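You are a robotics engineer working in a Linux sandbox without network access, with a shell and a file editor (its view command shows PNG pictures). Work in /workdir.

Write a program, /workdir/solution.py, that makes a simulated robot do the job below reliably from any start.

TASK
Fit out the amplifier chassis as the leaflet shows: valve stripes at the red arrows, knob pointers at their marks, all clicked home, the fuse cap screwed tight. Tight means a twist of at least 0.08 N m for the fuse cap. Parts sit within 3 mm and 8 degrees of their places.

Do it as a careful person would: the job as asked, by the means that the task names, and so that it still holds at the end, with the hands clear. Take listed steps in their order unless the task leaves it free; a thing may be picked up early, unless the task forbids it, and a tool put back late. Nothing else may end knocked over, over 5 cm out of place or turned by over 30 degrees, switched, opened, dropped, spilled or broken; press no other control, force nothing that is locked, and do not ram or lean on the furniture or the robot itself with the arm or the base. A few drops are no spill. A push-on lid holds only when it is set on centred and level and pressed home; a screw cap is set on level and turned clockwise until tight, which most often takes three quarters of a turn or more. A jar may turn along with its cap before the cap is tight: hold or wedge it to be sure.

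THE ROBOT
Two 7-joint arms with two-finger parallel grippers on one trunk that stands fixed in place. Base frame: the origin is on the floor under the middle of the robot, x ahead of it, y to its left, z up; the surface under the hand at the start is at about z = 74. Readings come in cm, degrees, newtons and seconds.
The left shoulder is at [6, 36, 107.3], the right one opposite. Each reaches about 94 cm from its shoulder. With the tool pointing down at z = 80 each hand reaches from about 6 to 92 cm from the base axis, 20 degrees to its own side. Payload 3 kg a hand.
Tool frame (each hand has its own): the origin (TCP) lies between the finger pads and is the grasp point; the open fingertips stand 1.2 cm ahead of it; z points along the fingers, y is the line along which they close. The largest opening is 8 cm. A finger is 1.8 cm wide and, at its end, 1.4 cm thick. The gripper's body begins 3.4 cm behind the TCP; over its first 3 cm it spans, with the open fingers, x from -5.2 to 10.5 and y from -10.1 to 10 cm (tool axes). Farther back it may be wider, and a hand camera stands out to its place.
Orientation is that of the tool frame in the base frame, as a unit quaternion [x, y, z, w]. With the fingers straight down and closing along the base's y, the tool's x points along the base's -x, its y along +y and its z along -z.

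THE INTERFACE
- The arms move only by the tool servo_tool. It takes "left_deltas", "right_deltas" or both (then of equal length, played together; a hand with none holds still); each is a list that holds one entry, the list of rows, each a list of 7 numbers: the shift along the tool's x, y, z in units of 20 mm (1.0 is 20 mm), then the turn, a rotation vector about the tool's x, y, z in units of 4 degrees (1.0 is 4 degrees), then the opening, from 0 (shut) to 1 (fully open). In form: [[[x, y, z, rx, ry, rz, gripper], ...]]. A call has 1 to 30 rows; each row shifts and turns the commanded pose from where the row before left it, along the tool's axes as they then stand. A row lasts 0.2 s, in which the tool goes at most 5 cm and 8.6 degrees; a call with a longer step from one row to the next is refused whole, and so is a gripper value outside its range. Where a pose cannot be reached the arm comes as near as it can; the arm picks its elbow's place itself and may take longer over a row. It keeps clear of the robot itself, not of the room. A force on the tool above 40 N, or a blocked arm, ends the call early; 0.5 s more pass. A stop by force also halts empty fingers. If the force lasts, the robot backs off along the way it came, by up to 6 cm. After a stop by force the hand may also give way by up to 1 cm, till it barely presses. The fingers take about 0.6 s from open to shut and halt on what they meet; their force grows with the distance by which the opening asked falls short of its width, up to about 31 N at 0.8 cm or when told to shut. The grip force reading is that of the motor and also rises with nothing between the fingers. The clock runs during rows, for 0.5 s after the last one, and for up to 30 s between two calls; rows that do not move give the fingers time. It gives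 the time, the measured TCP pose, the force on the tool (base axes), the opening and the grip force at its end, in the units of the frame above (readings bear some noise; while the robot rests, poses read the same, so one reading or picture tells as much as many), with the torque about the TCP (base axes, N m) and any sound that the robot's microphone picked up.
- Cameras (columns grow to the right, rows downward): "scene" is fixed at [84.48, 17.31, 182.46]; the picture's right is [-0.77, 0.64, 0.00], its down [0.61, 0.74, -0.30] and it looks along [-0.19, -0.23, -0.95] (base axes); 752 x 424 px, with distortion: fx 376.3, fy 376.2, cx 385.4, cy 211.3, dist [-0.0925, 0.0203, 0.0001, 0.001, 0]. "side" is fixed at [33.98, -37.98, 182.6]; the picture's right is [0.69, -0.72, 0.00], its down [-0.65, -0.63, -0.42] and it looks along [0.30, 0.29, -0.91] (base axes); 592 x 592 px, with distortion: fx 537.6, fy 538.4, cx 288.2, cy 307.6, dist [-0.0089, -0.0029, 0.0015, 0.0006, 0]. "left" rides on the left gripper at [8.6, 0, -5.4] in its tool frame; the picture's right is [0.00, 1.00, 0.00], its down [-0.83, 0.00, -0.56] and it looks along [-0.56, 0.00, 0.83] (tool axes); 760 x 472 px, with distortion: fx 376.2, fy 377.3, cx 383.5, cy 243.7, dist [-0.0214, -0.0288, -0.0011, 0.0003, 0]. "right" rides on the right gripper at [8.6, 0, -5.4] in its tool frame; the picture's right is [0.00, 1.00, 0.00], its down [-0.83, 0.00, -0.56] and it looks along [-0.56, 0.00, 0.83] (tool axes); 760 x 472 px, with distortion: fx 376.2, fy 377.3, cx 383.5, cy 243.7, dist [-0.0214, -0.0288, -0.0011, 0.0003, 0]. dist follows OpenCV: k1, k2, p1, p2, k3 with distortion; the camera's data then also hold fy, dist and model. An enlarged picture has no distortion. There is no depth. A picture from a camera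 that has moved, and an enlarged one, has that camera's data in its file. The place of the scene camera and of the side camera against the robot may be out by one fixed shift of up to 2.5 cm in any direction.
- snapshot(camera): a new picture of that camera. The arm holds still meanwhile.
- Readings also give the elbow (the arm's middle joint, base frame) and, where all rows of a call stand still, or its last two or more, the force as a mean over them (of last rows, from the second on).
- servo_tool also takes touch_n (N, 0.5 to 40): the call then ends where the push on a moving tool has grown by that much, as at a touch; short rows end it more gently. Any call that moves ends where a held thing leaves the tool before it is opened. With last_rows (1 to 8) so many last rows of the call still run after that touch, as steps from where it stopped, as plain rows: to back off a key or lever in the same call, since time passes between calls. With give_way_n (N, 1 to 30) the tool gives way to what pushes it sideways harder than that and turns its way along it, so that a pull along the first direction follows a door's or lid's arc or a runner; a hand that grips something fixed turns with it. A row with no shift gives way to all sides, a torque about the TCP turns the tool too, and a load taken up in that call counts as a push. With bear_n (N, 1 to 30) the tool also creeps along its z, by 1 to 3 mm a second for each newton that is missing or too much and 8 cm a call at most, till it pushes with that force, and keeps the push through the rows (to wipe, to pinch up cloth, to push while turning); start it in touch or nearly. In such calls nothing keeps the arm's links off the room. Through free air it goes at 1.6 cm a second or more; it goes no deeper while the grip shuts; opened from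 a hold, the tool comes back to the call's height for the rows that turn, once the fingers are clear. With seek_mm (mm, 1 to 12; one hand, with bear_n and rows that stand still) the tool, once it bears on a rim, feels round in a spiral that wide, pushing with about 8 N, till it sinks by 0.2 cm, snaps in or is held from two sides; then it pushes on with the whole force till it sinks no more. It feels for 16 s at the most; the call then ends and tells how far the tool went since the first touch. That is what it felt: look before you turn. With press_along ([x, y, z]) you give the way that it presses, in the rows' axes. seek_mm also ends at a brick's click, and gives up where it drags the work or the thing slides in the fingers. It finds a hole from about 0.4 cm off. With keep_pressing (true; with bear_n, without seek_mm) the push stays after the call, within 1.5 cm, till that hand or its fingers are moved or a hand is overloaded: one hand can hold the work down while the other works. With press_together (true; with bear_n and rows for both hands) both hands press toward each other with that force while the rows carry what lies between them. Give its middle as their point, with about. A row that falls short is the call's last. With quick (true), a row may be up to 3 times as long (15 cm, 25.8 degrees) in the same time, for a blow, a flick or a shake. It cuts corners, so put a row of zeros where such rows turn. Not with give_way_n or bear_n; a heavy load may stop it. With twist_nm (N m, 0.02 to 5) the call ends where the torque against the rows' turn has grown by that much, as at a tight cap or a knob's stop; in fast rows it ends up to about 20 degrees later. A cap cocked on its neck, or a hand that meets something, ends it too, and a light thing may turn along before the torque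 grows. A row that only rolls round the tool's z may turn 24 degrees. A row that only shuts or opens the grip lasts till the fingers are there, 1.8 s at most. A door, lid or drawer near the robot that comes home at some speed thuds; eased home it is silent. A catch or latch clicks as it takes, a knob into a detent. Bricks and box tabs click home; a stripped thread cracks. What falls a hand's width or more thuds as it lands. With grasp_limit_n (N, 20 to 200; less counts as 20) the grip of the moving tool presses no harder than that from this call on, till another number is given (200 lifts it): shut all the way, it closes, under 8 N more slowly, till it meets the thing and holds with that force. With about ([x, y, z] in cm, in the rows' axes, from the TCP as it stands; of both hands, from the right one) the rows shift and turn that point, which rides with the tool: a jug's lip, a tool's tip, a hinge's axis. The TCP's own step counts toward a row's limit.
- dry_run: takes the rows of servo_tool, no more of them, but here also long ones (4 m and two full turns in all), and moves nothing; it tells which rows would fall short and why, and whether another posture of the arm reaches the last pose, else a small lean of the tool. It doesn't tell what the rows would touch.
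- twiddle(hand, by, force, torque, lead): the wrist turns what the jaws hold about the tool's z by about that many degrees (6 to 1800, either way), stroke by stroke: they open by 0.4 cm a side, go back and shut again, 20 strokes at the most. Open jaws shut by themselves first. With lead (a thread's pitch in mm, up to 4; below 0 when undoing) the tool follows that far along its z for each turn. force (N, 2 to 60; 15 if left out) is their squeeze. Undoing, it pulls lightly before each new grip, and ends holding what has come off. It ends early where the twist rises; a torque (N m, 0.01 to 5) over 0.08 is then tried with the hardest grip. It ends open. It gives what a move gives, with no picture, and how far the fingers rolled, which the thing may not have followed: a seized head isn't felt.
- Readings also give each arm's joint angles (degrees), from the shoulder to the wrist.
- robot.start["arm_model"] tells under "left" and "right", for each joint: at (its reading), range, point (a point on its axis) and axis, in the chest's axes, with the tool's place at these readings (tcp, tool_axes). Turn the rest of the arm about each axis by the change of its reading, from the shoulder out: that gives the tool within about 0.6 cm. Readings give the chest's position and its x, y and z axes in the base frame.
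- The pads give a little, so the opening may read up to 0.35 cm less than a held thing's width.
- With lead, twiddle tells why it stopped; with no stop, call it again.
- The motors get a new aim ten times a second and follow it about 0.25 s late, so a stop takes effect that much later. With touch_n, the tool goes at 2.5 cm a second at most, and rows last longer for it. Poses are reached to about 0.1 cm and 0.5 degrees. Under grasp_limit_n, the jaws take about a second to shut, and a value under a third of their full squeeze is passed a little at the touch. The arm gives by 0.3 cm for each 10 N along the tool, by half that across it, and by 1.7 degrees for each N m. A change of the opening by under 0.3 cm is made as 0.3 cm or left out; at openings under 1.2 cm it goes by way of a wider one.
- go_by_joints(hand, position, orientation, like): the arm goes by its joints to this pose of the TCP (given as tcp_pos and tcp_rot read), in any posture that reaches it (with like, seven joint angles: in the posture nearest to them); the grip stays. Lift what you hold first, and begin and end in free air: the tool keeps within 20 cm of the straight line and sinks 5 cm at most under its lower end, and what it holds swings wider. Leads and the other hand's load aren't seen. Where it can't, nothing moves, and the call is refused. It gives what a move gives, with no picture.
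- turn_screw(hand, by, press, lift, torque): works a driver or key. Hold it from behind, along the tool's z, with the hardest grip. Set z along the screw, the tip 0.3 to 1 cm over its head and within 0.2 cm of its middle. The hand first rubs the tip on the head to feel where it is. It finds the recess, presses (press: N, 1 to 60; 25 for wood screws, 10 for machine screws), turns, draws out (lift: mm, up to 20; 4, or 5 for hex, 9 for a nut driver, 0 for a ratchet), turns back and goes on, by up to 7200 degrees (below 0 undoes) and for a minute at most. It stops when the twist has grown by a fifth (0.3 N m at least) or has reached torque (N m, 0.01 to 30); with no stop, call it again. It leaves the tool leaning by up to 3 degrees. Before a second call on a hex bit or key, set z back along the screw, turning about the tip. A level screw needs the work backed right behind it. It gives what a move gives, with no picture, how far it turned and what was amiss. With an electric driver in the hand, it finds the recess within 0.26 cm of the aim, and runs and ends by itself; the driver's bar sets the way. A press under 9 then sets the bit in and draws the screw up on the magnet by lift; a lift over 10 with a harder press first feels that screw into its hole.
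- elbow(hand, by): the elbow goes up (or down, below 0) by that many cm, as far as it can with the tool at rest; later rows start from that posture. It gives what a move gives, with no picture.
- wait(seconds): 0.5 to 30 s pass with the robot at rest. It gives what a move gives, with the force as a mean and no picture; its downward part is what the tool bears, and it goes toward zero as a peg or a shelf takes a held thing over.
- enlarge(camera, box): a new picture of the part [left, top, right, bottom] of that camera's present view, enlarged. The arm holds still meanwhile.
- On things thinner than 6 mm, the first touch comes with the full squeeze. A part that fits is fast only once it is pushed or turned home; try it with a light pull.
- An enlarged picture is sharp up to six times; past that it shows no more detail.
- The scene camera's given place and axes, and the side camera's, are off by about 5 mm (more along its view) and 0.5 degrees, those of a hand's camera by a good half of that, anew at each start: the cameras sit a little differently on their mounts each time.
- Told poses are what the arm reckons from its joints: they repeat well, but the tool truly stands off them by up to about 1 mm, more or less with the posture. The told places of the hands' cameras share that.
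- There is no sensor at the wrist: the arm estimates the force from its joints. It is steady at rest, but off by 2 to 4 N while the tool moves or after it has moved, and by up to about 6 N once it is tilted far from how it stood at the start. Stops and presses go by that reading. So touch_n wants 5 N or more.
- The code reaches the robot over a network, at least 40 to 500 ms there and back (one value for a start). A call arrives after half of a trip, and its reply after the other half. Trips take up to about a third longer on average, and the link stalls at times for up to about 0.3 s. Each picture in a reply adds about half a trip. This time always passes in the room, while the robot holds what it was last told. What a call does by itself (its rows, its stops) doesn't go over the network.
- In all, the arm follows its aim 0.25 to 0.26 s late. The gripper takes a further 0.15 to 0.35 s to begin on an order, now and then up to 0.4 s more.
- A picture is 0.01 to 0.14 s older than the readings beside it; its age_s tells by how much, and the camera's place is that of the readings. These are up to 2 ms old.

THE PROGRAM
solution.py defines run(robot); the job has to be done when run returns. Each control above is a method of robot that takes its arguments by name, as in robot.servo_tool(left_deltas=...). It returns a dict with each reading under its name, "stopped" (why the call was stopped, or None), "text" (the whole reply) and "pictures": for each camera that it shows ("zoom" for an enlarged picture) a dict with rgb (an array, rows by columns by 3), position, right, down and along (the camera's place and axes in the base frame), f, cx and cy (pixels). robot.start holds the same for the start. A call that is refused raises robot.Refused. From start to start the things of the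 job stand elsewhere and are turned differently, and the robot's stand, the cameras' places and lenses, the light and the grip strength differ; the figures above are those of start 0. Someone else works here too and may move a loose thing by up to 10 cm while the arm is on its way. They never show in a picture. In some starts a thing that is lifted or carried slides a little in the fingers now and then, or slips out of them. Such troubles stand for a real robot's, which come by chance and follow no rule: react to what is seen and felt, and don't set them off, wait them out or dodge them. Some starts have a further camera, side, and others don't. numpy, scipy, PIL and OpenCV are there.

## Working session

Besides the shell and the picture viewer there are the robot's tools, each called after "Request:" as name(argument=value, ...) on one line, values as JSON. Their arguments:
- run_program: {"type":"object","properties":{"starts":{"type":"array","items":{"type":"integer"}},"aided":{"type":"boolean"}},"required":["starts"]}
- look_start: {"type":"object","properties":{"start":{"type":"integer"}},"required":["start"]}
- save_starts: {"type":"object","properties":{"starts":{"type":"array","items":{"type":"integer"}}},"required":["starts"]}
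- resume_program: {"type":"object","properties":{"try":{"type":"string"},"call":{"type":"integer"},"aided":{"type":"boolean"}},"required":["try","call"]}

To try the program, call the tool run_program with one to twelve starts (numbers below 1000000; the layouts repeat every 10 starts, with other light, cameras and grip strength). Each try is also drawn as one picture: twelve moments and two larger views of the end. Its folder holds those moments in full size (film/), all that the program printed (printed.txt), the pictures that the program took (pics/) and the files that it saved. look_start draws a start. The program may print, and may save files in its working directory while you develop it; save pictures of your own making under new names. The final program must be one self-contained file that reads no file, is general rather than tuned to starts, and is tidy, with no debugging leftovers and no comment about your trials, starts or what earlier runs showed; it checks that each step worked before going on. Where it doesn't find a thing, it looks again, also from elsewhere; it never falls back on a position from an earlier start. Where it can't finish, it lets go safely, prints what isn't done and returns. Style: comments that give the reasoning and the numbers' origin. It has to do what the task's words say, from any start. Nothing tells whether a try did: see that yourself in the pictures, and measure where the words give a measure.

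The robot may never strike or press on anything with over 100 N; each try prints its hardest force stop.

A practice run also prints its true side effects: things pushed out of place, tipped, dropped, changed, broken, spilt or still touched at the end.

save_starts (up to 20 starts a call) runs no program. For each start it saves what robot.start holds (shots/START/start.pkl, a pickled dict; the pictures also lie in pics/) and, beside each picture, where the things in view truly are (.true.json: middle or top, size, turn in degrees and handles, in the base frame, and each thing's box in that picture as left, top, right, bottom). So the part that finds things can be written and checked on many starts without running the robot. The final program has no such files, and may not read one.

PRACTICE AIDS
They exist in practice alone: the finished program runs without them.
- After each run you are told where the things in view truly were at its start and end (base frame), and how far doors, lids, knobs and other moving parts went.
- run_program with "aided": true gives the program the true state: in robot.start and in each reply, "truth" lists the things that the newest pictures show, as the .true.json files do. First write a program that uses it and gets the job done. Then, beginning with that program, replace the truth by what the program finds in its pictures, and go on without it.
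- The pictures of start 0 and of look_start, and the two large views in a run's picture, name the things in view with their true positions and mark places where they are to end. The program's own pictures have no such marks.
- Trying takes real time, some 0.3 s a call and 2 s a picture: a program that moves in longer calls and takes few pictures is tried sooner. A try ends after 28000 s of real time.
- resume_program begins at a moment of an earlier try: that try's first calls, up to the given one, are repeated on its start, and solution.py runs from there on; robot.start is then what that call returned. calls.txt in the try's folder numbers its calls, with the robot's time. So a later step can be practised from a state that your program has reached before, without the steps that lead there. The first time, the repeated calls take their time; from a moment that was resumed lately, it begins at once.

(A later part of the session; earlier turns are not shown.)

```bash
cd /workdir; ls; wc -l src/*.py dev/*.py; cat build.sh; cat src/10_base.py src/20_shapes.py src/25_things.py
```

```text
__pycache__
build.sh
dev
pics
runs
shots
solution.py
src
start0
tools_show.py
   107 src/10_base.py
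   126 src/20_shapes.py
   153 src/25_things.py
   235 src/30_view.py
   432 src/40_bench.py
   196 src/50_arm.py
   274 src/60_plan.py
   141 src/70_scout.py
   262 src/80_job.py
    55 dev/arm0.py
    64 dev/base.py
    39 dev/cal0.py
    24 dev/collect.py
    10 dev/data.py
   109 dev/devtail.py
    24 dev/env.py
    27 dev/io_.py
    16 dev/look.py
    42 dev/m_ch.py
    22 dev/m_ch2.py
    17 dev/m_ch3.py
    22 dev/m_f.py
    22 dev/m_p.py
    49 dev/meas.py
    18 dev/mont.py
    31 dev/plan_t.py
     4 dev/prof.py
    38 dev/prof2.py
    47 dev/prof3.py
    18 dev/ptr.py
    14 dev/ptr2.py
    27 dev/runpics.py
     9 dev/show.py
     9 dev/sub.py
    20 dev/t.py
    20 dev/t2.py
  2723 total
#!/bin/bash
# build.sh [final | experiment file]
cd /workdir
if [ "$1" = final ]; then cat src/[0-9]*.py > solution.py; else cat src/[0-9]*.py dev/devtail.py $1 > solution.py; fi
python3 -m py_compile solution.py && wc -l solution.py
"""Fit out the valve amplifier chassis.

Lengths are in cm, angles in degrees, forces in N.  A pose is a 4 x 4 matrix in the base frame.
"""
import copy
import itertools
from dataclasses import dataclass
from functools import cached_property, lru_cache

import cv2
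import numpy as np
from scipy import linalg, ndimage, sparse
from scipy.spatial.transform import Rotation

# ---------------------------------------------------------------------------------------------
# Geometry (most helpers take stacks of vectors or poses as well as single ones)
# ---------------------------------------------------------------------------------------------

UP = np.array([0.0, 0.0, 1.0])
DOWN = np.diag([-1.0, 1.0, -1.0])  # tool axes with the fingers down, closing along the base's y
CELL = 0.2                         # side of a cell of the height maps
CORNER = np.array([10.0, -90.0])   # they cover all that the hands can reach on the table
MAP_SIZE = (550, 900)


def norm(v):
    return np.linalg.norm(v, axis=-1)


def unit(v):
    return v / np.maximum(norm(v), 1e-9)[..., None]


def dot(a, b):
    return np.sum(a * b, axis=-1)


def wrap(degrees):
    return (degrees + 180.0) % 360.0 - 180.0


def heading(degrees):
    """The level unit vector at this angle from the base's x."""
    angle = np.radians(degrees)
    return np.stack([np.cos(angle), np.sin(angle), np.zeros_like(angle)], axis=-1)


def bearing(v):
    return np.degrees(np.arctan2(v[..., 1], v[..., 0]))


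def angle_between(a, b):
    return np.degrees(np.arccos(np.clip(dot(unit(a), unit(b)), -1.0, 1.0)))


def turn(vector):
    """The rotation matrix of a rotation vector in degrees."""
    vector = np.asarray(vector, float)
    matrices = Rotation.from_rotvec(vector.reshape(-1, 3), degrees=True).as_matrix()
    return matrices.reshape(vector.shape + (3,))


def yawed(degrees):
    return turn(np.multiply.outer(degrees, UP))


def swing(a, b):
    """The rotation vector of the shortest turn from direction a to direction b."""
    axis = np.cross(a, b) + [1e-7, 0.0, 0.0]  # opposite directions need some axis too
    return unit(axis) * angle_between(a, b)[..., None]


def frame(axes=np.eye(3), place=np.zeros(3)):
    axes, place = np.asarray(axes, float), np.asarray(place, float)
    pose = np.zeros(np.broadcast_shapes(axes.shape[:-2], place.shape[:-1]) + (4, 4))
    pose[..., :3, :3], pose[..., :3, 3], pose[..., 3, 3] = axes, place, 1.0
    return pose


def place_of(pose):
    return pose[..., :3, 3]


def axis_of(pose):
    return pose[..., :3, 2]


def shifted(pose, by):
    return frame(pose[..., :3, :3], place_of(pose) + by)


def carry(pose, points):
    """Points given in a pose's own frame, in the frame that the pose is given in."""
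    return np.asarray(points) @ np.swapaxes(pose[..., :3, :3], -1, -2) + place_of(pose)[..., None, :]


def grid(*axes):
    return np.stack(np.meshgrid(*axes, indexing="ij"), axis=-1).reshape(-1, len(axes)).astype(float)


def corners(x, y, z):
    return grid(x, y, z)


def cells_of(points):
    index = np.rint((points[..., :2] - CORNER) / CELL).astype(int)
    return np.clip(index[..., 0], 0, MAP_SIZE[0] - 1), np.clip(index[..., 1], 0, MAP_SIZE[1] - 1)


# ---------------------------------------------------------------------------------------------
# Shapes.  Each one tells which edges and which coloured patches an eye at a given place sees.
# ---------------------------------------------------------------------------------------------

# Colours as (hue, its tolerance, least and most saturation, least and most lightness).  Hue and
# saturation are the angle and length of (log R/G, log B/G) after white balance; lightness is the
# log of the brightness over that of the surroundings.  The limits hold nine tenths of each paint.
PAINTS = {"red": (0, 22, 0.35, 9, -9, 9), "orange": (-43, 20, 0.45, 9, -9, 9), "yellow": (-80, 15, 0.4, 9, -9, 9),
          "green": (-150, 25, 0.35, 9, -9, 9), "blue": (130, 17, 0.36, 9, -9, 9), "mat": (143, 18, 0.14, 0.4, -9, 9),
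          "wood": (-57, 16, 0.24, 0.55, -9, 9), "grey": (0, 999, -9, 0.25, -9, 9), "dark": (0, 999, -9, 0.5, -9, -0.3),
          "cream": (0, 999, -9, 0.18, 0.2, 9), "mirror": (0, 999, -9, 0.42, -9, 9)}
COLOURS = list(PAINTS)


def circle(x, y, z, radius, count=16):
    """Points on a level circle, each with the direction of the edge there."""
    angles = (np.arange(count) + 0.5) * 360.0 / count
    return np.c_[[x, y, z] + radius * heading(angles), heading(angles + 90.0)]


def line(a, b, count=12):
    a, b = np.asarray(a, float), np.asarray(b, float)
    shares = (np.arange(count)[:, None] + 0.5) / count
    return np.c_[a + shares * (b - a), np.tile(unit(b - a), (count, 1))]


def rectangle(x, y, z, spacing=1.0):
    loop = [(x[0], y[0], z), (x[1], y[0], z), (x[1], y[1], z), (x[0], y[1], z)]
    return np.concatenate([line(a, b, max(3, int(norm(np.subtract(a, b)) / spacing)))
                           for a, b in zip(loop, loop[1:] + loop[:1])])


class Flat:
    """A thing whose edges stay where they are for any eye above it."""
    stands = True

    def __init__(self, edges, paint=()):
        self.wire = np.concatenate(edges)
        self.length = 2 * norm(self.wire[:, :3]).max()
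        self.colours = np.array([COLOURS.index(colour) for colour, spots in paint for _ in spots], int)
        self.spots = np.array([spot for _, spots in paint for spot in spots], float).reshape(-1, 3)

    def edges(self, eyes):
        wire = np.broadcast_to(self.wire, (len(eyes),) + self.wire.shape)
        return wire[..., :3], wire[..., 3:], np.ones(wire.shape[:2])

    def patches(self, eyes):
        spots = np.broadcast_to(self.spots, (len(eyes),) + self.spots.shape)
        return spots, self.colours, np.ones(spots.shape[:2])


class Turned:
    """A body of revolution.  Its frame is at its middle, with z towards the end that goes up.

    Heights are given from its foot.  solids and glass: (from, to, radius) of opaque and of clear
    cylinders; rings: (height, radius) of visible circles; dome: (height, radius) of the base of a
    round top; paint: (colour, from, to, radius) of a wall, or of a face where from equals to.
    One that is too slim to stand is upright only in a hole or in the fingers.
    """

    def __init__(self, length, solids, rings, paint, glass=(), dome=None, stands=True):
        self.length, self.dome, self.stands = length, dome, stands
        self.solids = list(solids)
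        if dome:  # the cylinder inside the dome stands for it where it hides things
            self.solids.append((dome[0], (dome[0] + length) / 2, 0.86 * dome[1]))
        self.walls = np.array([(z, r, min(1.0, (z1 - z0) / 2.0)) for z0, z1, r in [*solids, *glass]
                               for z in np.linspace(z0, z1, 2 * int(3 + z1 - z0) + 1)[1::2]])
        self.rings = np.concatenate([circle(0, 0, z, r) for z, r in rings])
        spots = []
        for colour, z0, z1, r in paint:
            if z0 == z1:
                outward = UP if z0 > length / 2 else -UP
                spots += [(COLOURS.index(colour), *(r * side + z0 * UP), *outward, r * r)
                          for side in heading(np.array([45.0, 135.0, 225.0, 315.0]))]
            else:
                spots += [(COLOURS.index(colour), *(r * side + z * UP), *side, r * (z1 - z0) / 4)
                          for side in heading(np.array([-45.0, 0.0, 45.0])) for z in np.linspace(z0, z1, 7)[1::2]]
        self.spots = np.array(spots)

    def _facing(self, eyes):
        """Work in a frame at the foot that is spun so that the eye lies over its +x."""
        eye = np.c_[norm(eyes[:, :2]), np.zeros(len(eyes)), eyes[:, 2] + self.length / 2]
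        return eye[:, None], frame(yawed(bearing(eyes)), -UP * self.length / 2)

    def _in_sight(self, points, eye):
        """False where the line from a point to the eye runs through one of the solids."""
        ray = eye - points
        rise = np.where(np.abs(ray[..., 2]) < 1e-6, 1e-6, ray[..., 2])
        nearest = -dot(points[..., :2], ray[..., :2]) / np.maximum(dot(ray[..., :2], ray[..., :2]), 1e-9)
        clear = np.ones(ray.shape[:-1], bool)
        for z0, z1, radius in self.solids:
            a, b = (z0 + 0.02 - points[..., 2]) / rise, (z1 - 0.02 - points[..., 2]) / rise
            enter, leave = np.maximum(np.minimum(a, b), 0.0), np.maximum(a, b)
            share = np.clip(nearest, enter, np.maximum(enter, leave))[..., None]
            clear &= (leave <= enter) | (norm((points + share * ray)[..., :2]) > radius - 0.02)
        return clear

    def edges(self, eyes):
        eye, spun = self._facing(eyes)
        z, r, share = self.walls.T
        grazing = np.degrees(np.arccos(np.minimum(r / np.maximum(eye[..., 0], 1e-6), 1.0)))
        foreshortened = share * unit(eye)[..., 0] * (grazing > 0)
        pieces = [(r[:, None] * heading(side * grazing) + np.outer(z, UP), UP, foreshortened) for side in (-1, 1)]
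        pieces.append((self.rings[:, :3], self.rings[:, 3:], np.ones((len(eyes), len(self.rings)))))
        if self.dome:
            # Squeezed along z the dome is part of a unit sphere, whose outline is a circle.
            base, radius = self.dome
            stretch = np.array([radius, radius, self.length - base])
            sight = (eye - base * UP) / stretch
            far = norm(sight)[..., None]
            side = np.array([0.0, 1.0, 0.0])
            over = np.cross(sight / far, side)
            cos, sin = heading(np.linspace(20.0, 160.0, 8)).T[:2, :, None]
            rim = sight / far ** 2 + np.sqrt(1 - far ** -2.0) * (cos * side + sin * over)
            pieces.append((rim * stretch + base * UP, unit((cos * over - sin * side) * stretch), rim[..., 2] > 0))
        points, tangents = (np.concatenate([np.broadcast_to(p[k], p[2].shape + (3,)) for p in pieces], 1) for k in (0, 1))
        weights = np.concatenate([p[2] for p in pieces], 1) * self._in_sight(points, eye)
        return carry(spun, points), tangents @ np.swapaxes(spun[:, :3, :3], 1, 2), weights

    def patches(self, eyes):
        eye, spun = self._facing(eyes)
        points, outward, area = self.spots[:, 1:4], self.spots[:, 4:7], self.spots[:, 7]
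        weights = area * np.maximum(dot(unit(eye - points), outward), 0.0) * self._in_sight(points, eye)
        return carry(spun, points), self.spots[:, 0].astype(int), weights


# ---------------------------------------------------------------------------------------------
# The things of the job.  Their sizes were measured in close pictures from the hands' cameras.
# ---------------------------------------------------------------------------------------------

@dataclass(eq=False)
class Kind:
    name: str
    shape: Turned
    body: tuple              # (from, to, radius) of the stretches of its hull, from the foot up
    stations: tuple          # heights on its axis at which the fingers may take it
    sunk: float = 0.0        # how deep its foot lies under the top of the holder that it comes in
    mark: str = ""           # "stripe" or "pointer"; that lies on the +x side of the part's frame
    ink: int = 1             # 1 for a light mark, -1 for a dark one
    topsy: bool = False      # whether it can stand on its head

    @property
    def length(self):
        return self.shape.length

    @property
    def radius(self):
        return max(radius for _, _, radius in self.body)

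    @cached_property
    def skin(self):
        """Points all over its hull, closer together than the cells of a height map."""
        hoops = [(z, radius) for z0, z1, radius in self.body for z in np.linspace(z0, z1, 2 + int((z1 - z0) / 0.12))]
        hoops += [(z, r) for z0, z1, radius in self.body for z in (z0, z1) for r in np.arange(0.0, radius, 0.12)]
        return np.concatenate([circle(0, 0, z - self.length / 2, radius, 80)[:, :3] for z, radius in hoops])

    def foot(self, pose):
        return place_of(pose) - self.length / 2 * axis_of(pose)

    def hull(self, pose):
        """Points on hoops around it."""
        rims = [circle(0, 0, z - self.length / 2, radius, 12)[:, :3]
                for z0, z1, radius in self.body for z in np.linspace(z0, z1, 2 + int((z1 - z0) / 1.5))]
        return carry(pose, np.concatenate(rims))


def large_valve(name, length, colour):
    low, high = 3.1 + np.multiply([0.197, 0.745], length - 3.1)  # the mica discs at the ends of its anode
    dome = length - 0.58
    shape = Turned(length, solids=[(1.21, 3.09, 1.58), (low, high, 0.86)], glass=[(3.14, dome, 1.36)], dome=(dome, 1.36),
                   rings=[(1.21, 1.58), (3.09, 1.58), (3.14, 1.36), (low, 1.25), (high, 1.25), (dome, 1.36)],
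                   paint=[(colour, 1.21, 3.09, 1.58)])
    return Kind(name, shape, ((0.0, 1.2, 1.0), (1.2, 3.1, 1.58), (3.1, length, 1.38)),
                stations=(length - 1.5, length - 2.5, length / 2), sunk=0.9, mark="stripe")


def knob(name, colour, length=1.8, radius=1.13, bore=0.35, **more):
    shape = Turned(length, solids=[(0.0, length - 0.45, radius), (length - 0.45, length - 0.03, radius - 0.04)],
                   rings=[(0.0, bore), (0.0, radius), (length - 0.45, radius), (length - 0.03, radius - 0.04)],
                   paint=[(colour, length, length, 0.7), (colour.replace("cream", "grey"), 0.0, length - 0.2, radius)])
    return Kind(name, shape, ((0.0, length, radius),), stations=(length - 0.7, length - 0.3), topsy=True, **more)


OUTPUT_VALVE = large_valve("output valve", 9.3, "dark")
RECTIFIER = large_valve("rectifier valve", 7.7, "orange")
SMALL_VALVE = Kind("small valve",
                   Turned(5.7, solids=[(1.75, 4.46, 0.62)], glass=[(0.7, 5.3, 0.96)], dome=(5.3, 0.96),
                          rings=[(1.75, 0.9), (4.46, 0.9), (5.3, 0.96)], paint=[("mirror", 1.9, 4.3, 0.62)]),
                   ((0.0, 0.7, 0.6), (0.7, 5.7, 0.98)), stations=(4.5, 3.7, 2.9), sunk=0.7)
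CAN = Kind("screening can",
           Turned(6.5, solids=[(0.0, 6.5, 1.38)], paint=[("mirror", 0.5, 6.0, 1.38), ("mirror", 6.5, 6.5, 0.95)],
                  rings=[(0.0, 1.38), (0.0, 1.17), (6.17, 1.38), (6.5, 1.37), (6.5, 0.49)]),
           ((0.0, 6.5, 1.39),), stations=(5.3, 4.3, 3.3), topsy=True)
CAPACITOR = Kind("filter capacitor",
                 Turned(5.8, solids=[(0.06, 5.55, 1.74)], rings=[(0.06, 1.74), (4.64, 1.74), (5.15, 1.74), (5.8, 1.35)],
                        paint=[("blue", 0.3, 4.4, 1.74), ("yellow", 4.8, 5.0, 1.74)]),
                 ((0.0, 5.8, 1.75),), stations=(4.6, 3.8, 2.9), topsy=True)
FUSE = Kind("fuse",
            Turned(3.2, solids=[(0.0, 0.5, 0.3), (2.7, 3.2, 0.3)], glass=[(0.5, 2.7, 0.28)], stands=False,
                   rings=[(z, 0.3) for z in (0.0, 0.5, 2.7, 3.2)], paint=[("mirror", 0.0, 0.5, 0.3), ("mirror", 2.7, 3.2, 0.3)]),
            ((0.0, 3.2, 0.3),), stations=(3.0,), sunk=1.2)
FUSE_CAP = knob("fuse cap", "dark", length=2.15, radius=1.17, bore=0.8)
KNOBS = [knob(f"{name} knob", colour, mark="pointer", ink=ink) for name, colour, ink in
         [("red", "red", 1), ("blue", "blue", 1), ("green", "green", 1), ("yellow", "yellow", -1), ("white", "cream", -1)]]


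@dataclass(eq=False)
class Seat:
    kind: Kind
    spot: tuple              # on the chassis' top, in the chassis' frame
    mouth: float             # height over the top at which the part's foot first meets something
    depth: float             # height of its foot over the top when it is home
    entered: float           # under this height over its home it is past all rims
    facing: float = None     # where its mark has to point, from the chassis' x
    clicks: bool = True
    lean: float = 5.5        # how far it may lean there

    def pose(self, chassis, foot=None, spin=None):
        """The part's pose when home, or with its foot at another height or with another spin."""
        height = (self.depth if foot is None else foot) + self.kind.length / 2
        return chassis @ frame(yawed((self.facing or 0.0) if spin is None else spin), [*self.spot, height])


# The chassis' frame is at the middle of its top, with x from the knobs to the large valves.
LARGE_SOCKETS = [(5.6, 12.5), (5.6, 6.0), (5.6, -0.5)]
SMALL_SOCKETS = [(-1.8, 12.5), (-1.8, 6.5), (-1.8, 0.5)]
CLAMPS = [(-1.8, -5.8), (-1.8, -12.4)]
SHAFTS = [(-7.3, 13.0 - 5.3 * k) for k in range(5)]
HOLDER = (-7.6, -13.5)
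FITTINGS = [(LARGE_SOCKETS, 1.75, 1.25), (SMALL_SOCKETS, 1.15, 0.85), (CLAMPS, 2.15, 1.5), (SHAFTS, 0.5, 1.45),
            ([HOLDER], 0.8, 2.2)]  # with their radii and heights
TRANSFORMER = ((2.8, 10.0), (-15.0, -6.5), (0.0, 6.1))

# The leaflet's steps, in its order.  Stripes face the arrows in front of the sockets; the knobs'
# marks lie behind them.
SEATS = [*(Seat(kind, spot, 1.24, 0.35, 0.65, 180.0) for kind, spot in zip((OUTPUT_VALVE, OUTPUT_VALVE, RECTIFIER), LARGE_SOCKETS)),
         *(Seat(SMALL_VALVE, spot, 0.84, 0.35, 0.4, lean=2.5) for spot in SMALL_SOCKETS),  # or the can won't go over it
         *(Seat(CAN, spot, 6.05, 0.15, 0.55) for spot in SMALL_SOCKETS),
         *(Seat(CAPACITOR, spot, 1.5, 0.1, 1.0) for spot in CLAMPS),
         Seat(FUSE, HOLDER, 2.2, 0.1, 1.0, clicks=False, lean=12.0), Seat(FUSE_CAP, HOLDER, 3.3, 1.52, 0.52, clicks=False, lean=12.0),
         *(Seat(kind, spot, 1.42, 0.4, 0.75, 0.0) for kind, spot in zip(KNOBS, SHAFTS))]

CHASSIS = Flat([*(circle(*spot, 0.07, r) for spot in SHAFTS for r in (1.569, 1.248)),
                *(circle(*spot, 1.31, r) for spot in LARGE_SOCKETS for r in (1.686, 0.957)),
                *(circle(*spot, 0.91, r) for spot in SMALL_SOCKETS for r in (1.109, 0.647)),
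                *(circle(*spot, 1.56, r) for spot in CLAMPS for r in (2.084, 1.847)),
                line((-5.14, -15, 0.07), (-5.14, 15, 0.07), 20)])
CHASSIS_OUTLINE = Flat([rectangle((-10, 10), (-16, 16), 0.0), line((-5.14, -15, 0), (-5.14, 15, 0), 30),
                        *(circle(*spot, 0.0, 1.4, 8) for spot in SHAFTS),
                        *(circle(*spot, 1.24, 0.96, 8) for spot in LARGE_SOCKETS),
                        *(circle(*spot, 1.49, 1.85, 12) for spot in CLAMPS)])
CHASSIS_HEIGHT, MAT_HEIGHT, HOLDER_HEIGHT = 4.5, 0.8, 1.2


@dataclass(eq=False)
class Holder:
    """A wooden block with holes, in which parts come.  Its frame is at the middle of its top."""
    width: float
    length: float
    holes: tuple
    bore: float
    takes: tuple

    @cached_property
    def shape(self):
        x, y = self.width / 2, self.length / 2
        spots = grid([0.5 - x, x - 0.5], np.linspace(0.5 - y, y - 0.5, 8), [0.0])
        return Flat([rectangle((-x, x), (-y, y), 0.0, 0.5)], [("wood", spots)])


HOLDERS = [Holder(5.4, 21.0, (-7.0, 0.0, 7.0), 1.1, (OUTPUT_VALVE, RECTIFIER)),
           Holder(5.0, 21.0, (-7.0, 0.0, 7.0), 0.7, (SMALL_VALVE,)),
           Holder(3.6, 3.6, (0.0,), 0.4, (FUSE,))]

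# An A3 sheet that leans back by 30 degrees; its frame is on the table under the middle of its foot.
LEAFLET_CORNERS = np.array([(0.0, -21.0, 1.0), (0.0, 21.0, 1.0), (14.85, 21.0, 26.7), (14.85, -21.0, 26.7)])
LEAFLET = Flat([line(a, b, 30) for a, b in zip(LEAFLET_CORNERS, np.roll(LEAFLET_CORNERS, 1, 0))])
```

```bash
cd /workdir; cat src/60_plan.py
```

```text
# ---------------------------------------------------------------------------------------------
# Planning.  The hand comes to each part and leaves it straight up and down, so a height map of
# the bench tells which poses are free.
# ---------------------------------------------------------------------------------------------

SPINS = np.arange(0.0, 360.0, 10.0)
MARGINS = (0.12, 0.5, 0.9, 1.4, 2.0)                # room kept around things, from tight to ample
CRAMP = np.array([np.inf, 6.0, 2.5, 1.0, 0.0])      # the cost of having none, the least, ... of that room
DETOUR = 8.0                                        # the cost of putting a part down on the way
AWKWARD = 10.0                                      # the cost from which it may pay to roll a part before taking it
ASTRIDE = 0.65                                      # the fingers are this many of its radii higher while they roll it


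@dataclass
class Grasps:
    """All the ways to take a kind of part."""
    poses: np.ndarray        # of the tool in the part's frame, by spin about its axis and by grasp
    widths: np.ndarray
    openings: np.ndarray     # of the fingers as they come and go
    costs: np.ndarray


@lru_cache(maxsize=None)
def grasps_of(kind):
    """The fingers close across the part, pitched from its top (0) to its foot (180), or on its ends."""
    found = []
    pitches = np.r_[np.arange(0.0, 61.0, 7.5), np.arange(75.0, 166.0, 15.0)]
    line_of_touch = np.arange(kind.body[-1][0], kind.length - 0.5 * bool(kind.shape.dome), 0.05)
    for pitch, station in itertools.product(np.r_[pitches, -pitches[1:], 180.0], kind.stations):
        if abs(pitch) > 90.0 and kind.topsy:
            station = kind.length - station
        axes, radius = turn([0.0, pitch, 0.0]) @ DOWN, kind.body[-1][2]
        cos, sin = np.abs(heading(pitch)[:2])
        # The bite is how far the axis passes ahead of the TCP.  For a lying part it follows from
        # how far the pad's leading corner (0.95 aside, 1.2 ahead) may dig past the axis.
        digs = np.array([radius - 0.2, 0.3] + [0.08] * bool(cos < 0.01) if sin > 0.4 else [])
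        for bite in np.unique(np.r_[0.0, 0.5, 1.2 - (digs - 0.95 * cos) / max(sin, 0.4)].clip(0.0).round(2)):
            tcp = station * UP - bite * axes[:, 2]
            x, _, z = ((np.outer(line_of_touch, UP) - tcp) @ axes).T
            touch = 0.05 * np.sum((np.abs(x) < 0.95) & (z > -0.7) & (z < 1.25))
            dig = (1.2 - bite) * sin + 0.95 * cos
            if touch >= min(0.7, 1.2 * radius):
                cost = 2.5 * max(1.9 - touch, 0.0) + 12.0 * max(0.6 - dig, 0.0) + 0.4 * bite
                # At the limit of reach it takes finer steps of spin to get at a lying part.
                found += [(frame(yawed(spin)) @ frame(axes, tcp - kind.length / 2 * UP), 2 * radius, cost)
                          for spin in ((0.0, 3.3, 6.7) if dig < 0.1 else (0.0,))]
    if 3.0 < kind.length < 7.0 and kind.radius > 0.5:
        # Taken by its ends it still holds when the pads come somewhat askew or off its middle.
        ways = [(skew, roll, 0.0) for skew in (0.0, 10.0, -10.0, 18.0, -18.0) for roll in (0.0, 6.0, -6.0)]
        ways += [(skew, 0.0, aside) for skew in (0.0, 7.0, -7.0) for aside in (0.45, -0.45)]
        for side, (skew, roll, aside), bite in itertools.product((90.0, -90.0), ways, (0.3, 0.6)):
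            axes = turn([0.0, 90.0, 0.0]) @ DOWN @ yawed(side + skew) @ turn([roll, 0.0, 0.0])
            cost = 4.0 + bite + 0.03 * skew ** 2 + 0.2 * abs(roll) + 4.0 * abs(aside)
            found.append((frame(axes, axes @ [aside, 0.0, -bite]), kind.length, cost))
    poses, widths, costs = (np.array(column * 2) for column in zip(*found))
    snug = np.arange(len(poses)) >= len(found)  # each grasp with 1 cm to spare on each side, and with 0.4
    return Grasps(frame(yawed(SPINS))[:, None] @ poses, widths, np.minimum(widths + np.where(snug, 0.8, 2.0), 8.0), costs + 1.5 * snug)


class Room:
    """The free space over the bench, with one part left out: the one that is to be moved."""

    def __init__(self, bench, *without):
        self.bench, self.heights = bench, np.maximum(bench.fixed, bench.supports(fittings=True))
        for part in bench.parts:
            if part not in without:
                raise_over(self.heights, part.kind, part.pose)
        things = (self.heights > bench.ground + 0.05).astype(np.float32)
        discs = [cv2.getStructuringElement(cv2.MORPH_ELLIPSE, (2 * round(margin / CELL) + 1,) * 2) for margin in MARGINS]
        self.grown = np.dstack([cv2.dilate(self.heights + 0.4 * (margin - 0.2) * things, disc) + 0.04 for margin, disc in zip(MARGINS, discs)])
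        # If nothing else will do, a fingertip may come down until it touches a holder.
        self.grown[..., 0] -= 0.25 * (np.abs(self.grown[..., 0] - bench.table - MAT_HEIGHT - HOLDER_HEIGHT) < 0.1)

    def cramp(self, points, rank, itself):
        """How many of the margins each set of points keeps; the body's rank is one above the fingers'."""
        cells, z = cells_of(points), points[..., 2]
        room = np.min(z[..., None] - self.grown[..., rank:rank + 4][cells], axis=-2)
        return np.sum(room > rank * np.array([0.1, 0.4, 0.7, 1.0]), axis=-1) * np.all(itself[cells] < z - 0.4 * rank, axis=-1)

    def costs(self, arms, tools, openings, kind=None, pose=None):
        """For each arm the cost of each pose of the tool, around a part of some kind at some pose."""
        itself = np.zeros(MAP_SIZE, np.float32)
        if kind:
            raise_over(itself, kind, pose)
        shape, openings = tools.shape[:-2], np.broadcast_to(openings, tools.shape[:-2]).ravel()
        tools = tools.reshape(-1, 4, 4).astype(np.float32)
        lean, roll = angle_between(axis_of(tools), -UP), np.abs(angle_between(tools[:, :3, 1], UP) - 90.0)
        live = np.flatnonzero((lean < 61.0) & (roll < 31.0))
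        kept = self.cramp(carry(tools[live], fingers(openings[live]).astype(np.float32)), 0, itself)
        live, kept = live[kept > 0], kept[kept > 0]
        kept = np.minimum(kept, self.cramp(carry(tools[live], BODY.astype(np.float32)), 1, itself))
        live, kept = live[kept > 0], kept[kept > 0]
        costs = np.full((len(arms), len(tools)), np.inf)
        for row, arm in zip(costs, arms) if len(live) else ():
            strain, wrist = arm.posture(tools[live])
            strain = np.maximum(strain, arm.posture(shifted(tools[live], 7.0 * UP))[0])
            row[live] = CRAMP[np.minimum(kept, self.cramp(wrist, 1, itself))] + 3.0 * strain + (lean[live] / 30.0) ** 2 + (roll[live] / 10.0) ** 2
        return costs.reshape((len(arms),) + shape)

    def table(self, arms, kind, pose):
        """The costs by arm, spin and grasp for taking a part at a pose, or for leaving it there."""
        grasps = grasps_of(kind)
        return self.costs(arms, pose @ grasps.poses, grasps.openings, kind, pose) + grasps.costs / 2

    def shortfall(self, arm, tools, load=True):
        """By how much each pose of the tool lies too low for a passage with what the hand holds."""
        points = np.r_[fingers(arm.opening), fingers(max(arm.aperture, arm.opening)), BODY]
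        if arm.load and load:
            points = np.r_[points, arm.load.kind.hull(arm.hold)]
        points = np.concatenate([carry(tools, points), arm.posture(tools)[1]], axis=-2)
        return (self.grown[..., -1][cells_of(points)] + 1.0 - points[..., 2]).max(-1)

    def hidden(self, points, eyes):
        """For each eye the share of these points that something hides from it."""
        rays = points[:, None] + unit(eyes[:, None] - points)[:, :, None] * np.arange(1.0, 14.0)[:, None]
        return np.mean(np.any(rays[..., 2] < self.heights[cells_of(rays)], axis=-1), axis=-1)

    def route(self, arm, goal):
        """Straight up, across as low as is safe (a part that slips then falls least), and straight down."""
        direct = arm.between(arm.tool, goal, 1.0)
        needed = direct[:, 2, 3] + self.shortfall(arm, direct).clip(0.0)
        needed = ndimage.maximum_filter1d(needed, 7)  # the arm lags and so cuts corners
        ridge = np.minimum(np.maximum.accumulate(needed), np.maximum.accumulate(needed[::-1])[::-1])
        ridge = np.max(ridge[:, None] - 0.7 * np.abs(np.subtract.outer(*[np.arange(len(ridge))] * 2)), axis=0)
        across = shifted(direct, np.outer(ridge - direct[:, 2, 3], UP))
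        across = across[np.unique(np.r_[0:len(across):2, len(across) - 1])]
        return np.concatenate([arm.between(direct[0], across[0], 2.0), across, arm.between(across[-1], goal, 2.0)])

    def open_spots(self, anchors, shunned=None):
        """Near each anchor the most open place on the bare, level table or mat, out of a hand's way from a shunned place."""
        bench = self.bench
        free = CELL * cv2.distanceTransform(((self.heights <= bench.ground) & bench.bare).astype(np.uint8), cv2.DIST_L2, 3)
        level = cv2.morphologyEx(bench.ground, cv2.MORPH_GRADIENT, np.ones((25, 25))) == 0
        cells = np.argwhere(level & (free > 4.0))
        spots = np.c_[CORNER + CELL * cells, bench.ground[tuple(cells.T)]]
        merit, chosen = np.minimum(free[tuple(cells.T)], 11.0), []
        if shunned is not None:
            merit = merit - 40.0 * (norm(spots - shunned) < 16.0)
        for anchor in anchors if len(spots) else ():
            chosen.append(spots[np.argmax(merit - 0.35 * norm((spots - anchor)[:, :2]))])
            merit = merit - 20.0 * (norm(spots - chosen[-1]) < 5.0)
        return chosen

    def rest_for(self, arm):
        """The best pose in which an arm can leave what it holds, as it holds it; None if there is none."""
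        kind, pose = arm.load.kind, arm.tool @ arm.hold
        along, goals = axis_of(pose), []
        ways = [(unit(along * [1, 1, 0]), kind.radius)] + [(UP, kind.length / 2)] * kind.shape.stands
        for spot, (axis, height) in itertools.product(self.open_spots([place_of(pose)] * 3), ways):
            goals.append(frame(turn(swing(along, axis)) @ pose[:3, :3], spot + height * UP))
        goals += [hole for hole in self.bench.holes(kind) if self.heights[cells_of(place_of(hole))] < self.bench.table + 2.5]
        choices = []
        for goal in goals:
            spun = frame(yawed(SPINS) @ goal[:3, :3], place_of(goal))
            costs = self.costs([arm], spun @ np.linalg.inv(arm.hold), min(arm.opening + 2.0, 8.0))[0]
            choices.append((costs.min() + 0.1 * norm(place_of(goal) - place_of(pose)), spun[costs.argmin()]))
        cost, goal = min(choices, key=lambda choice: choice[0], default=(np.inf, None))
        return goal if np.isfinite(cost) else None


@dataclass
class Move:
    """An arm takes a part with the tool at one pose and lets go of it with the tool at another."""
    cost: float
    arm: Arm
    pose: np.ndarray         # of the part as it is taken
    roll: np.ndarray         # the way that the open fingers have to roll it before that
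    start: np.ndarray
    end: np.ndarray
    width: float
    opening: float
    seat: Seat = None        # None where the part is only put down


class Planner:
    """Finds the next move that brings a part nearer to its seat."""

    def __init__(self, bench, arms, part, seat, *ignored):
        self.arms, self.part, self.kind, self.seat = arms, part, part.kind, seat
        self.room, self.grasps = Room(bench, part, *ignored), grasps_of(part.kind)
        self.pose, self.roll, self.shunned = part.pose, np.zeros(3), None
        if part.tilt > 45.0:  # spin its frame so that some grasps come from straight above
            self.pose = part.pose @ frame(yawed(bearing(part.pose[2, :3])))
        self.keyed = bool(self.kind.mark) and part.marked and part.tilt <= 45.0
        self.taking = self.room.table(arms, self.kind, self.pose)
        if part.tilt > 45.0 and self.taking.min() > AWKWARD:
            rolls = np.outer([0.6, -0.6, 1.0, -1.0, 1.5, -1.5], unit(np.cross(axis_of(part.pose), UP)))
            self.taking, self.roll = min([(self.taking, self.roll), *((self.rolled(roll), roll) for roll in rolls)], key=lambda way: way[0].min())
            self.pose = shifted(self.pose, self.roll)

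    def rolled(self, roll):
        """The costs of taking a lying part where the open fingers, astride its upper half, can roll it."""
        pose = shifted(self.pose, roll)
        hull = self.kind.hull(pose)
        if np.any(self.room.heights[cells_of(hull)] > hull[:, 2] + 0.2):
            return self.taking + np.inf
        astride = shifted(self.pose @ self.grasps.poses, ASTRIDE * self.kind.radius * UP)
        costs = np.maximum(self.room.table(self.arms, self.kind, pose), self.room.costs(self.arms, astride, self.grasps.openings))
        return np.where(self.grasps.widths != self.kind.length, costs + 3.0 + norm(roll), np.inf)

    def effort(self):
        """A rough cost, for choosing among parts of one kind."""
        return self.taking.min() + DETOUR * (self.part.tilt > 6.0)

    @cached_property
    def seating(self):
        pose = self.seat.pose(self.room.bench.chassis)
        costs = self.room.table(self.arms, self.kind, pose)
        eyes = place_of(pose @ self.grasps.poses @ self.arms[0].lens) + 2.5 * UP  # the camera should see the part on its way in
        costs += 5.0 * self.room.hidden(carry(pose, [self.kind.length / 2 * UP]), eyes.reshape(-1, 3)).reshape(costs.shape[1:])
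        lean = angle_between(axis_of(self.grasps.poses[0]), -UP)
        if self.kind is FUSE_CAP:  # it is screwed on about the tool's own axis, to and fro by 50 degrees
            return ndimage.maximum_filter1d(np.where(lean < 1.0, costs, np.inf), 11, axis=1, mode="wrap")
        return costs + (lean / 12.0) ** 2

    @cached_property
    def spots(self):
        middle = np.mean([arm.shoulder for arm in self.arms], axis=0) + [46.0, 0.0, 0.0]
        anchors = [self.part.place, place_of(self.seat.pose(self.room.bench.chassis)), middle, middle + [0, 20, 0], middle - [0, 20, 0]]
        return self.room.open_spots(anchors, self.shunned)

    @cached_property
    def stands(self):
        """The part upright on each open spot, with the costs there."""
        poses = [frame(place=spot + self.kind.length / 2 * UP) for spot in self.spots if self.kind.shape.stands]
        return [(pose, self.room.table(self.arms, self.kind, pose)) for pose in poses]

    def move(self, pose, leaving, later, seat=None):
        """The best move to a pose.  later: the cost of the rest, for each spin that the part may get there."""
        spins = range(len(SPINS)) if np.ndim(later) else [0]
        totals = np.array([self.taking + np.roll(leaving, -k, axis=1) + np.ravel(later)[k] for k in spins], np.float32)
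        k, arm, spin, grasp = np.unravel_index(totals.argmin(), totals.shape)
        start, end = self.pose @ self.grasps.poses[spin, grasp], pose @ self.grasps.poses[(spin + k) % len(SPINS), grasp]
        return Move(totals.min() + 0.04 * norm(place_of(end) - place_of(start)), self.arms[arm], shifted(self.part.pose, self.roll),
                    self.roll, start, end, self.grasps.widths[grasp], self.grasps.openings[grasp], seat)

    def home(self):
        """Straight to the seat.  A part that lies or leans is not known well enough for that."""
        if self.part.tilt > 6.0 and self.kind.shape.stands or self.kind.mark and not self.keyed:
            return []
        return [self.move(self.seat.pose(self.room.bench.chassis), self.seating, 0.0 if self.keyed else np.zeros(len(SPINS)), self.seat)]

    def upright(self):
        """To stand on an open spot from which either arm can take it to the seat."""
        moves = []
        for pose, costs in self.stands:
            later = np.array([np.min(np.roll(costs, -k, axis=1) + self.seating) for k in range(len(SPINS))])
            later = later if self.keyed else np.full(len(SPINS), later.min())
            moves.append(self.move(pose, costs, DETOUR + later + 0.04 * norm(place_of(pose) - place_of(self.seat.pose(self.room.bench.chassis)))))
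        return moves

    def lying(self):
        """To lie on an open spot, turned so that it can be stood up from there."""
        onward = np.min([costs.min(1) for _, costs in self.stands] or [self.seating.min(1)], axis=0)
        moves = []
        for spot, along in itertools.product(self.spots[::2], heading(np.arange(0.0, 360.0, 60.0))):
            pose = frame(np.transpose([UP, np.cross(along, UP), along]), spot + self.kind.radius * UP)
            costs = self.room.table(self.arms, self.kind, pose)
            moves.append(self.move(pose, costs, np.full(len(SPINS), 2 * DETOUR + 5.0 + np.min(costs.min(1) + onward))))
        return moves

    def away_from(self, place):
        self.shunned = place
        return self.best(self.upright, self.lying)

    def best(self, *stages):
        """The cheapest move, or None.  Detours are only worked out where they may pay."""
        moves = []
        for rank, stage in enumerate(stages or (self.home, self.upright, self.lying)):
            if np.isfinite(self.taking.min()) and all(move.cost > rank * DETOUR + self.taking.min() + 4.0 for move in moves):
                moves += [move for move in stage() if np.isfinite(move.cost)]
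        return min(moves, key=lambda move: move.cost, default=None)
```

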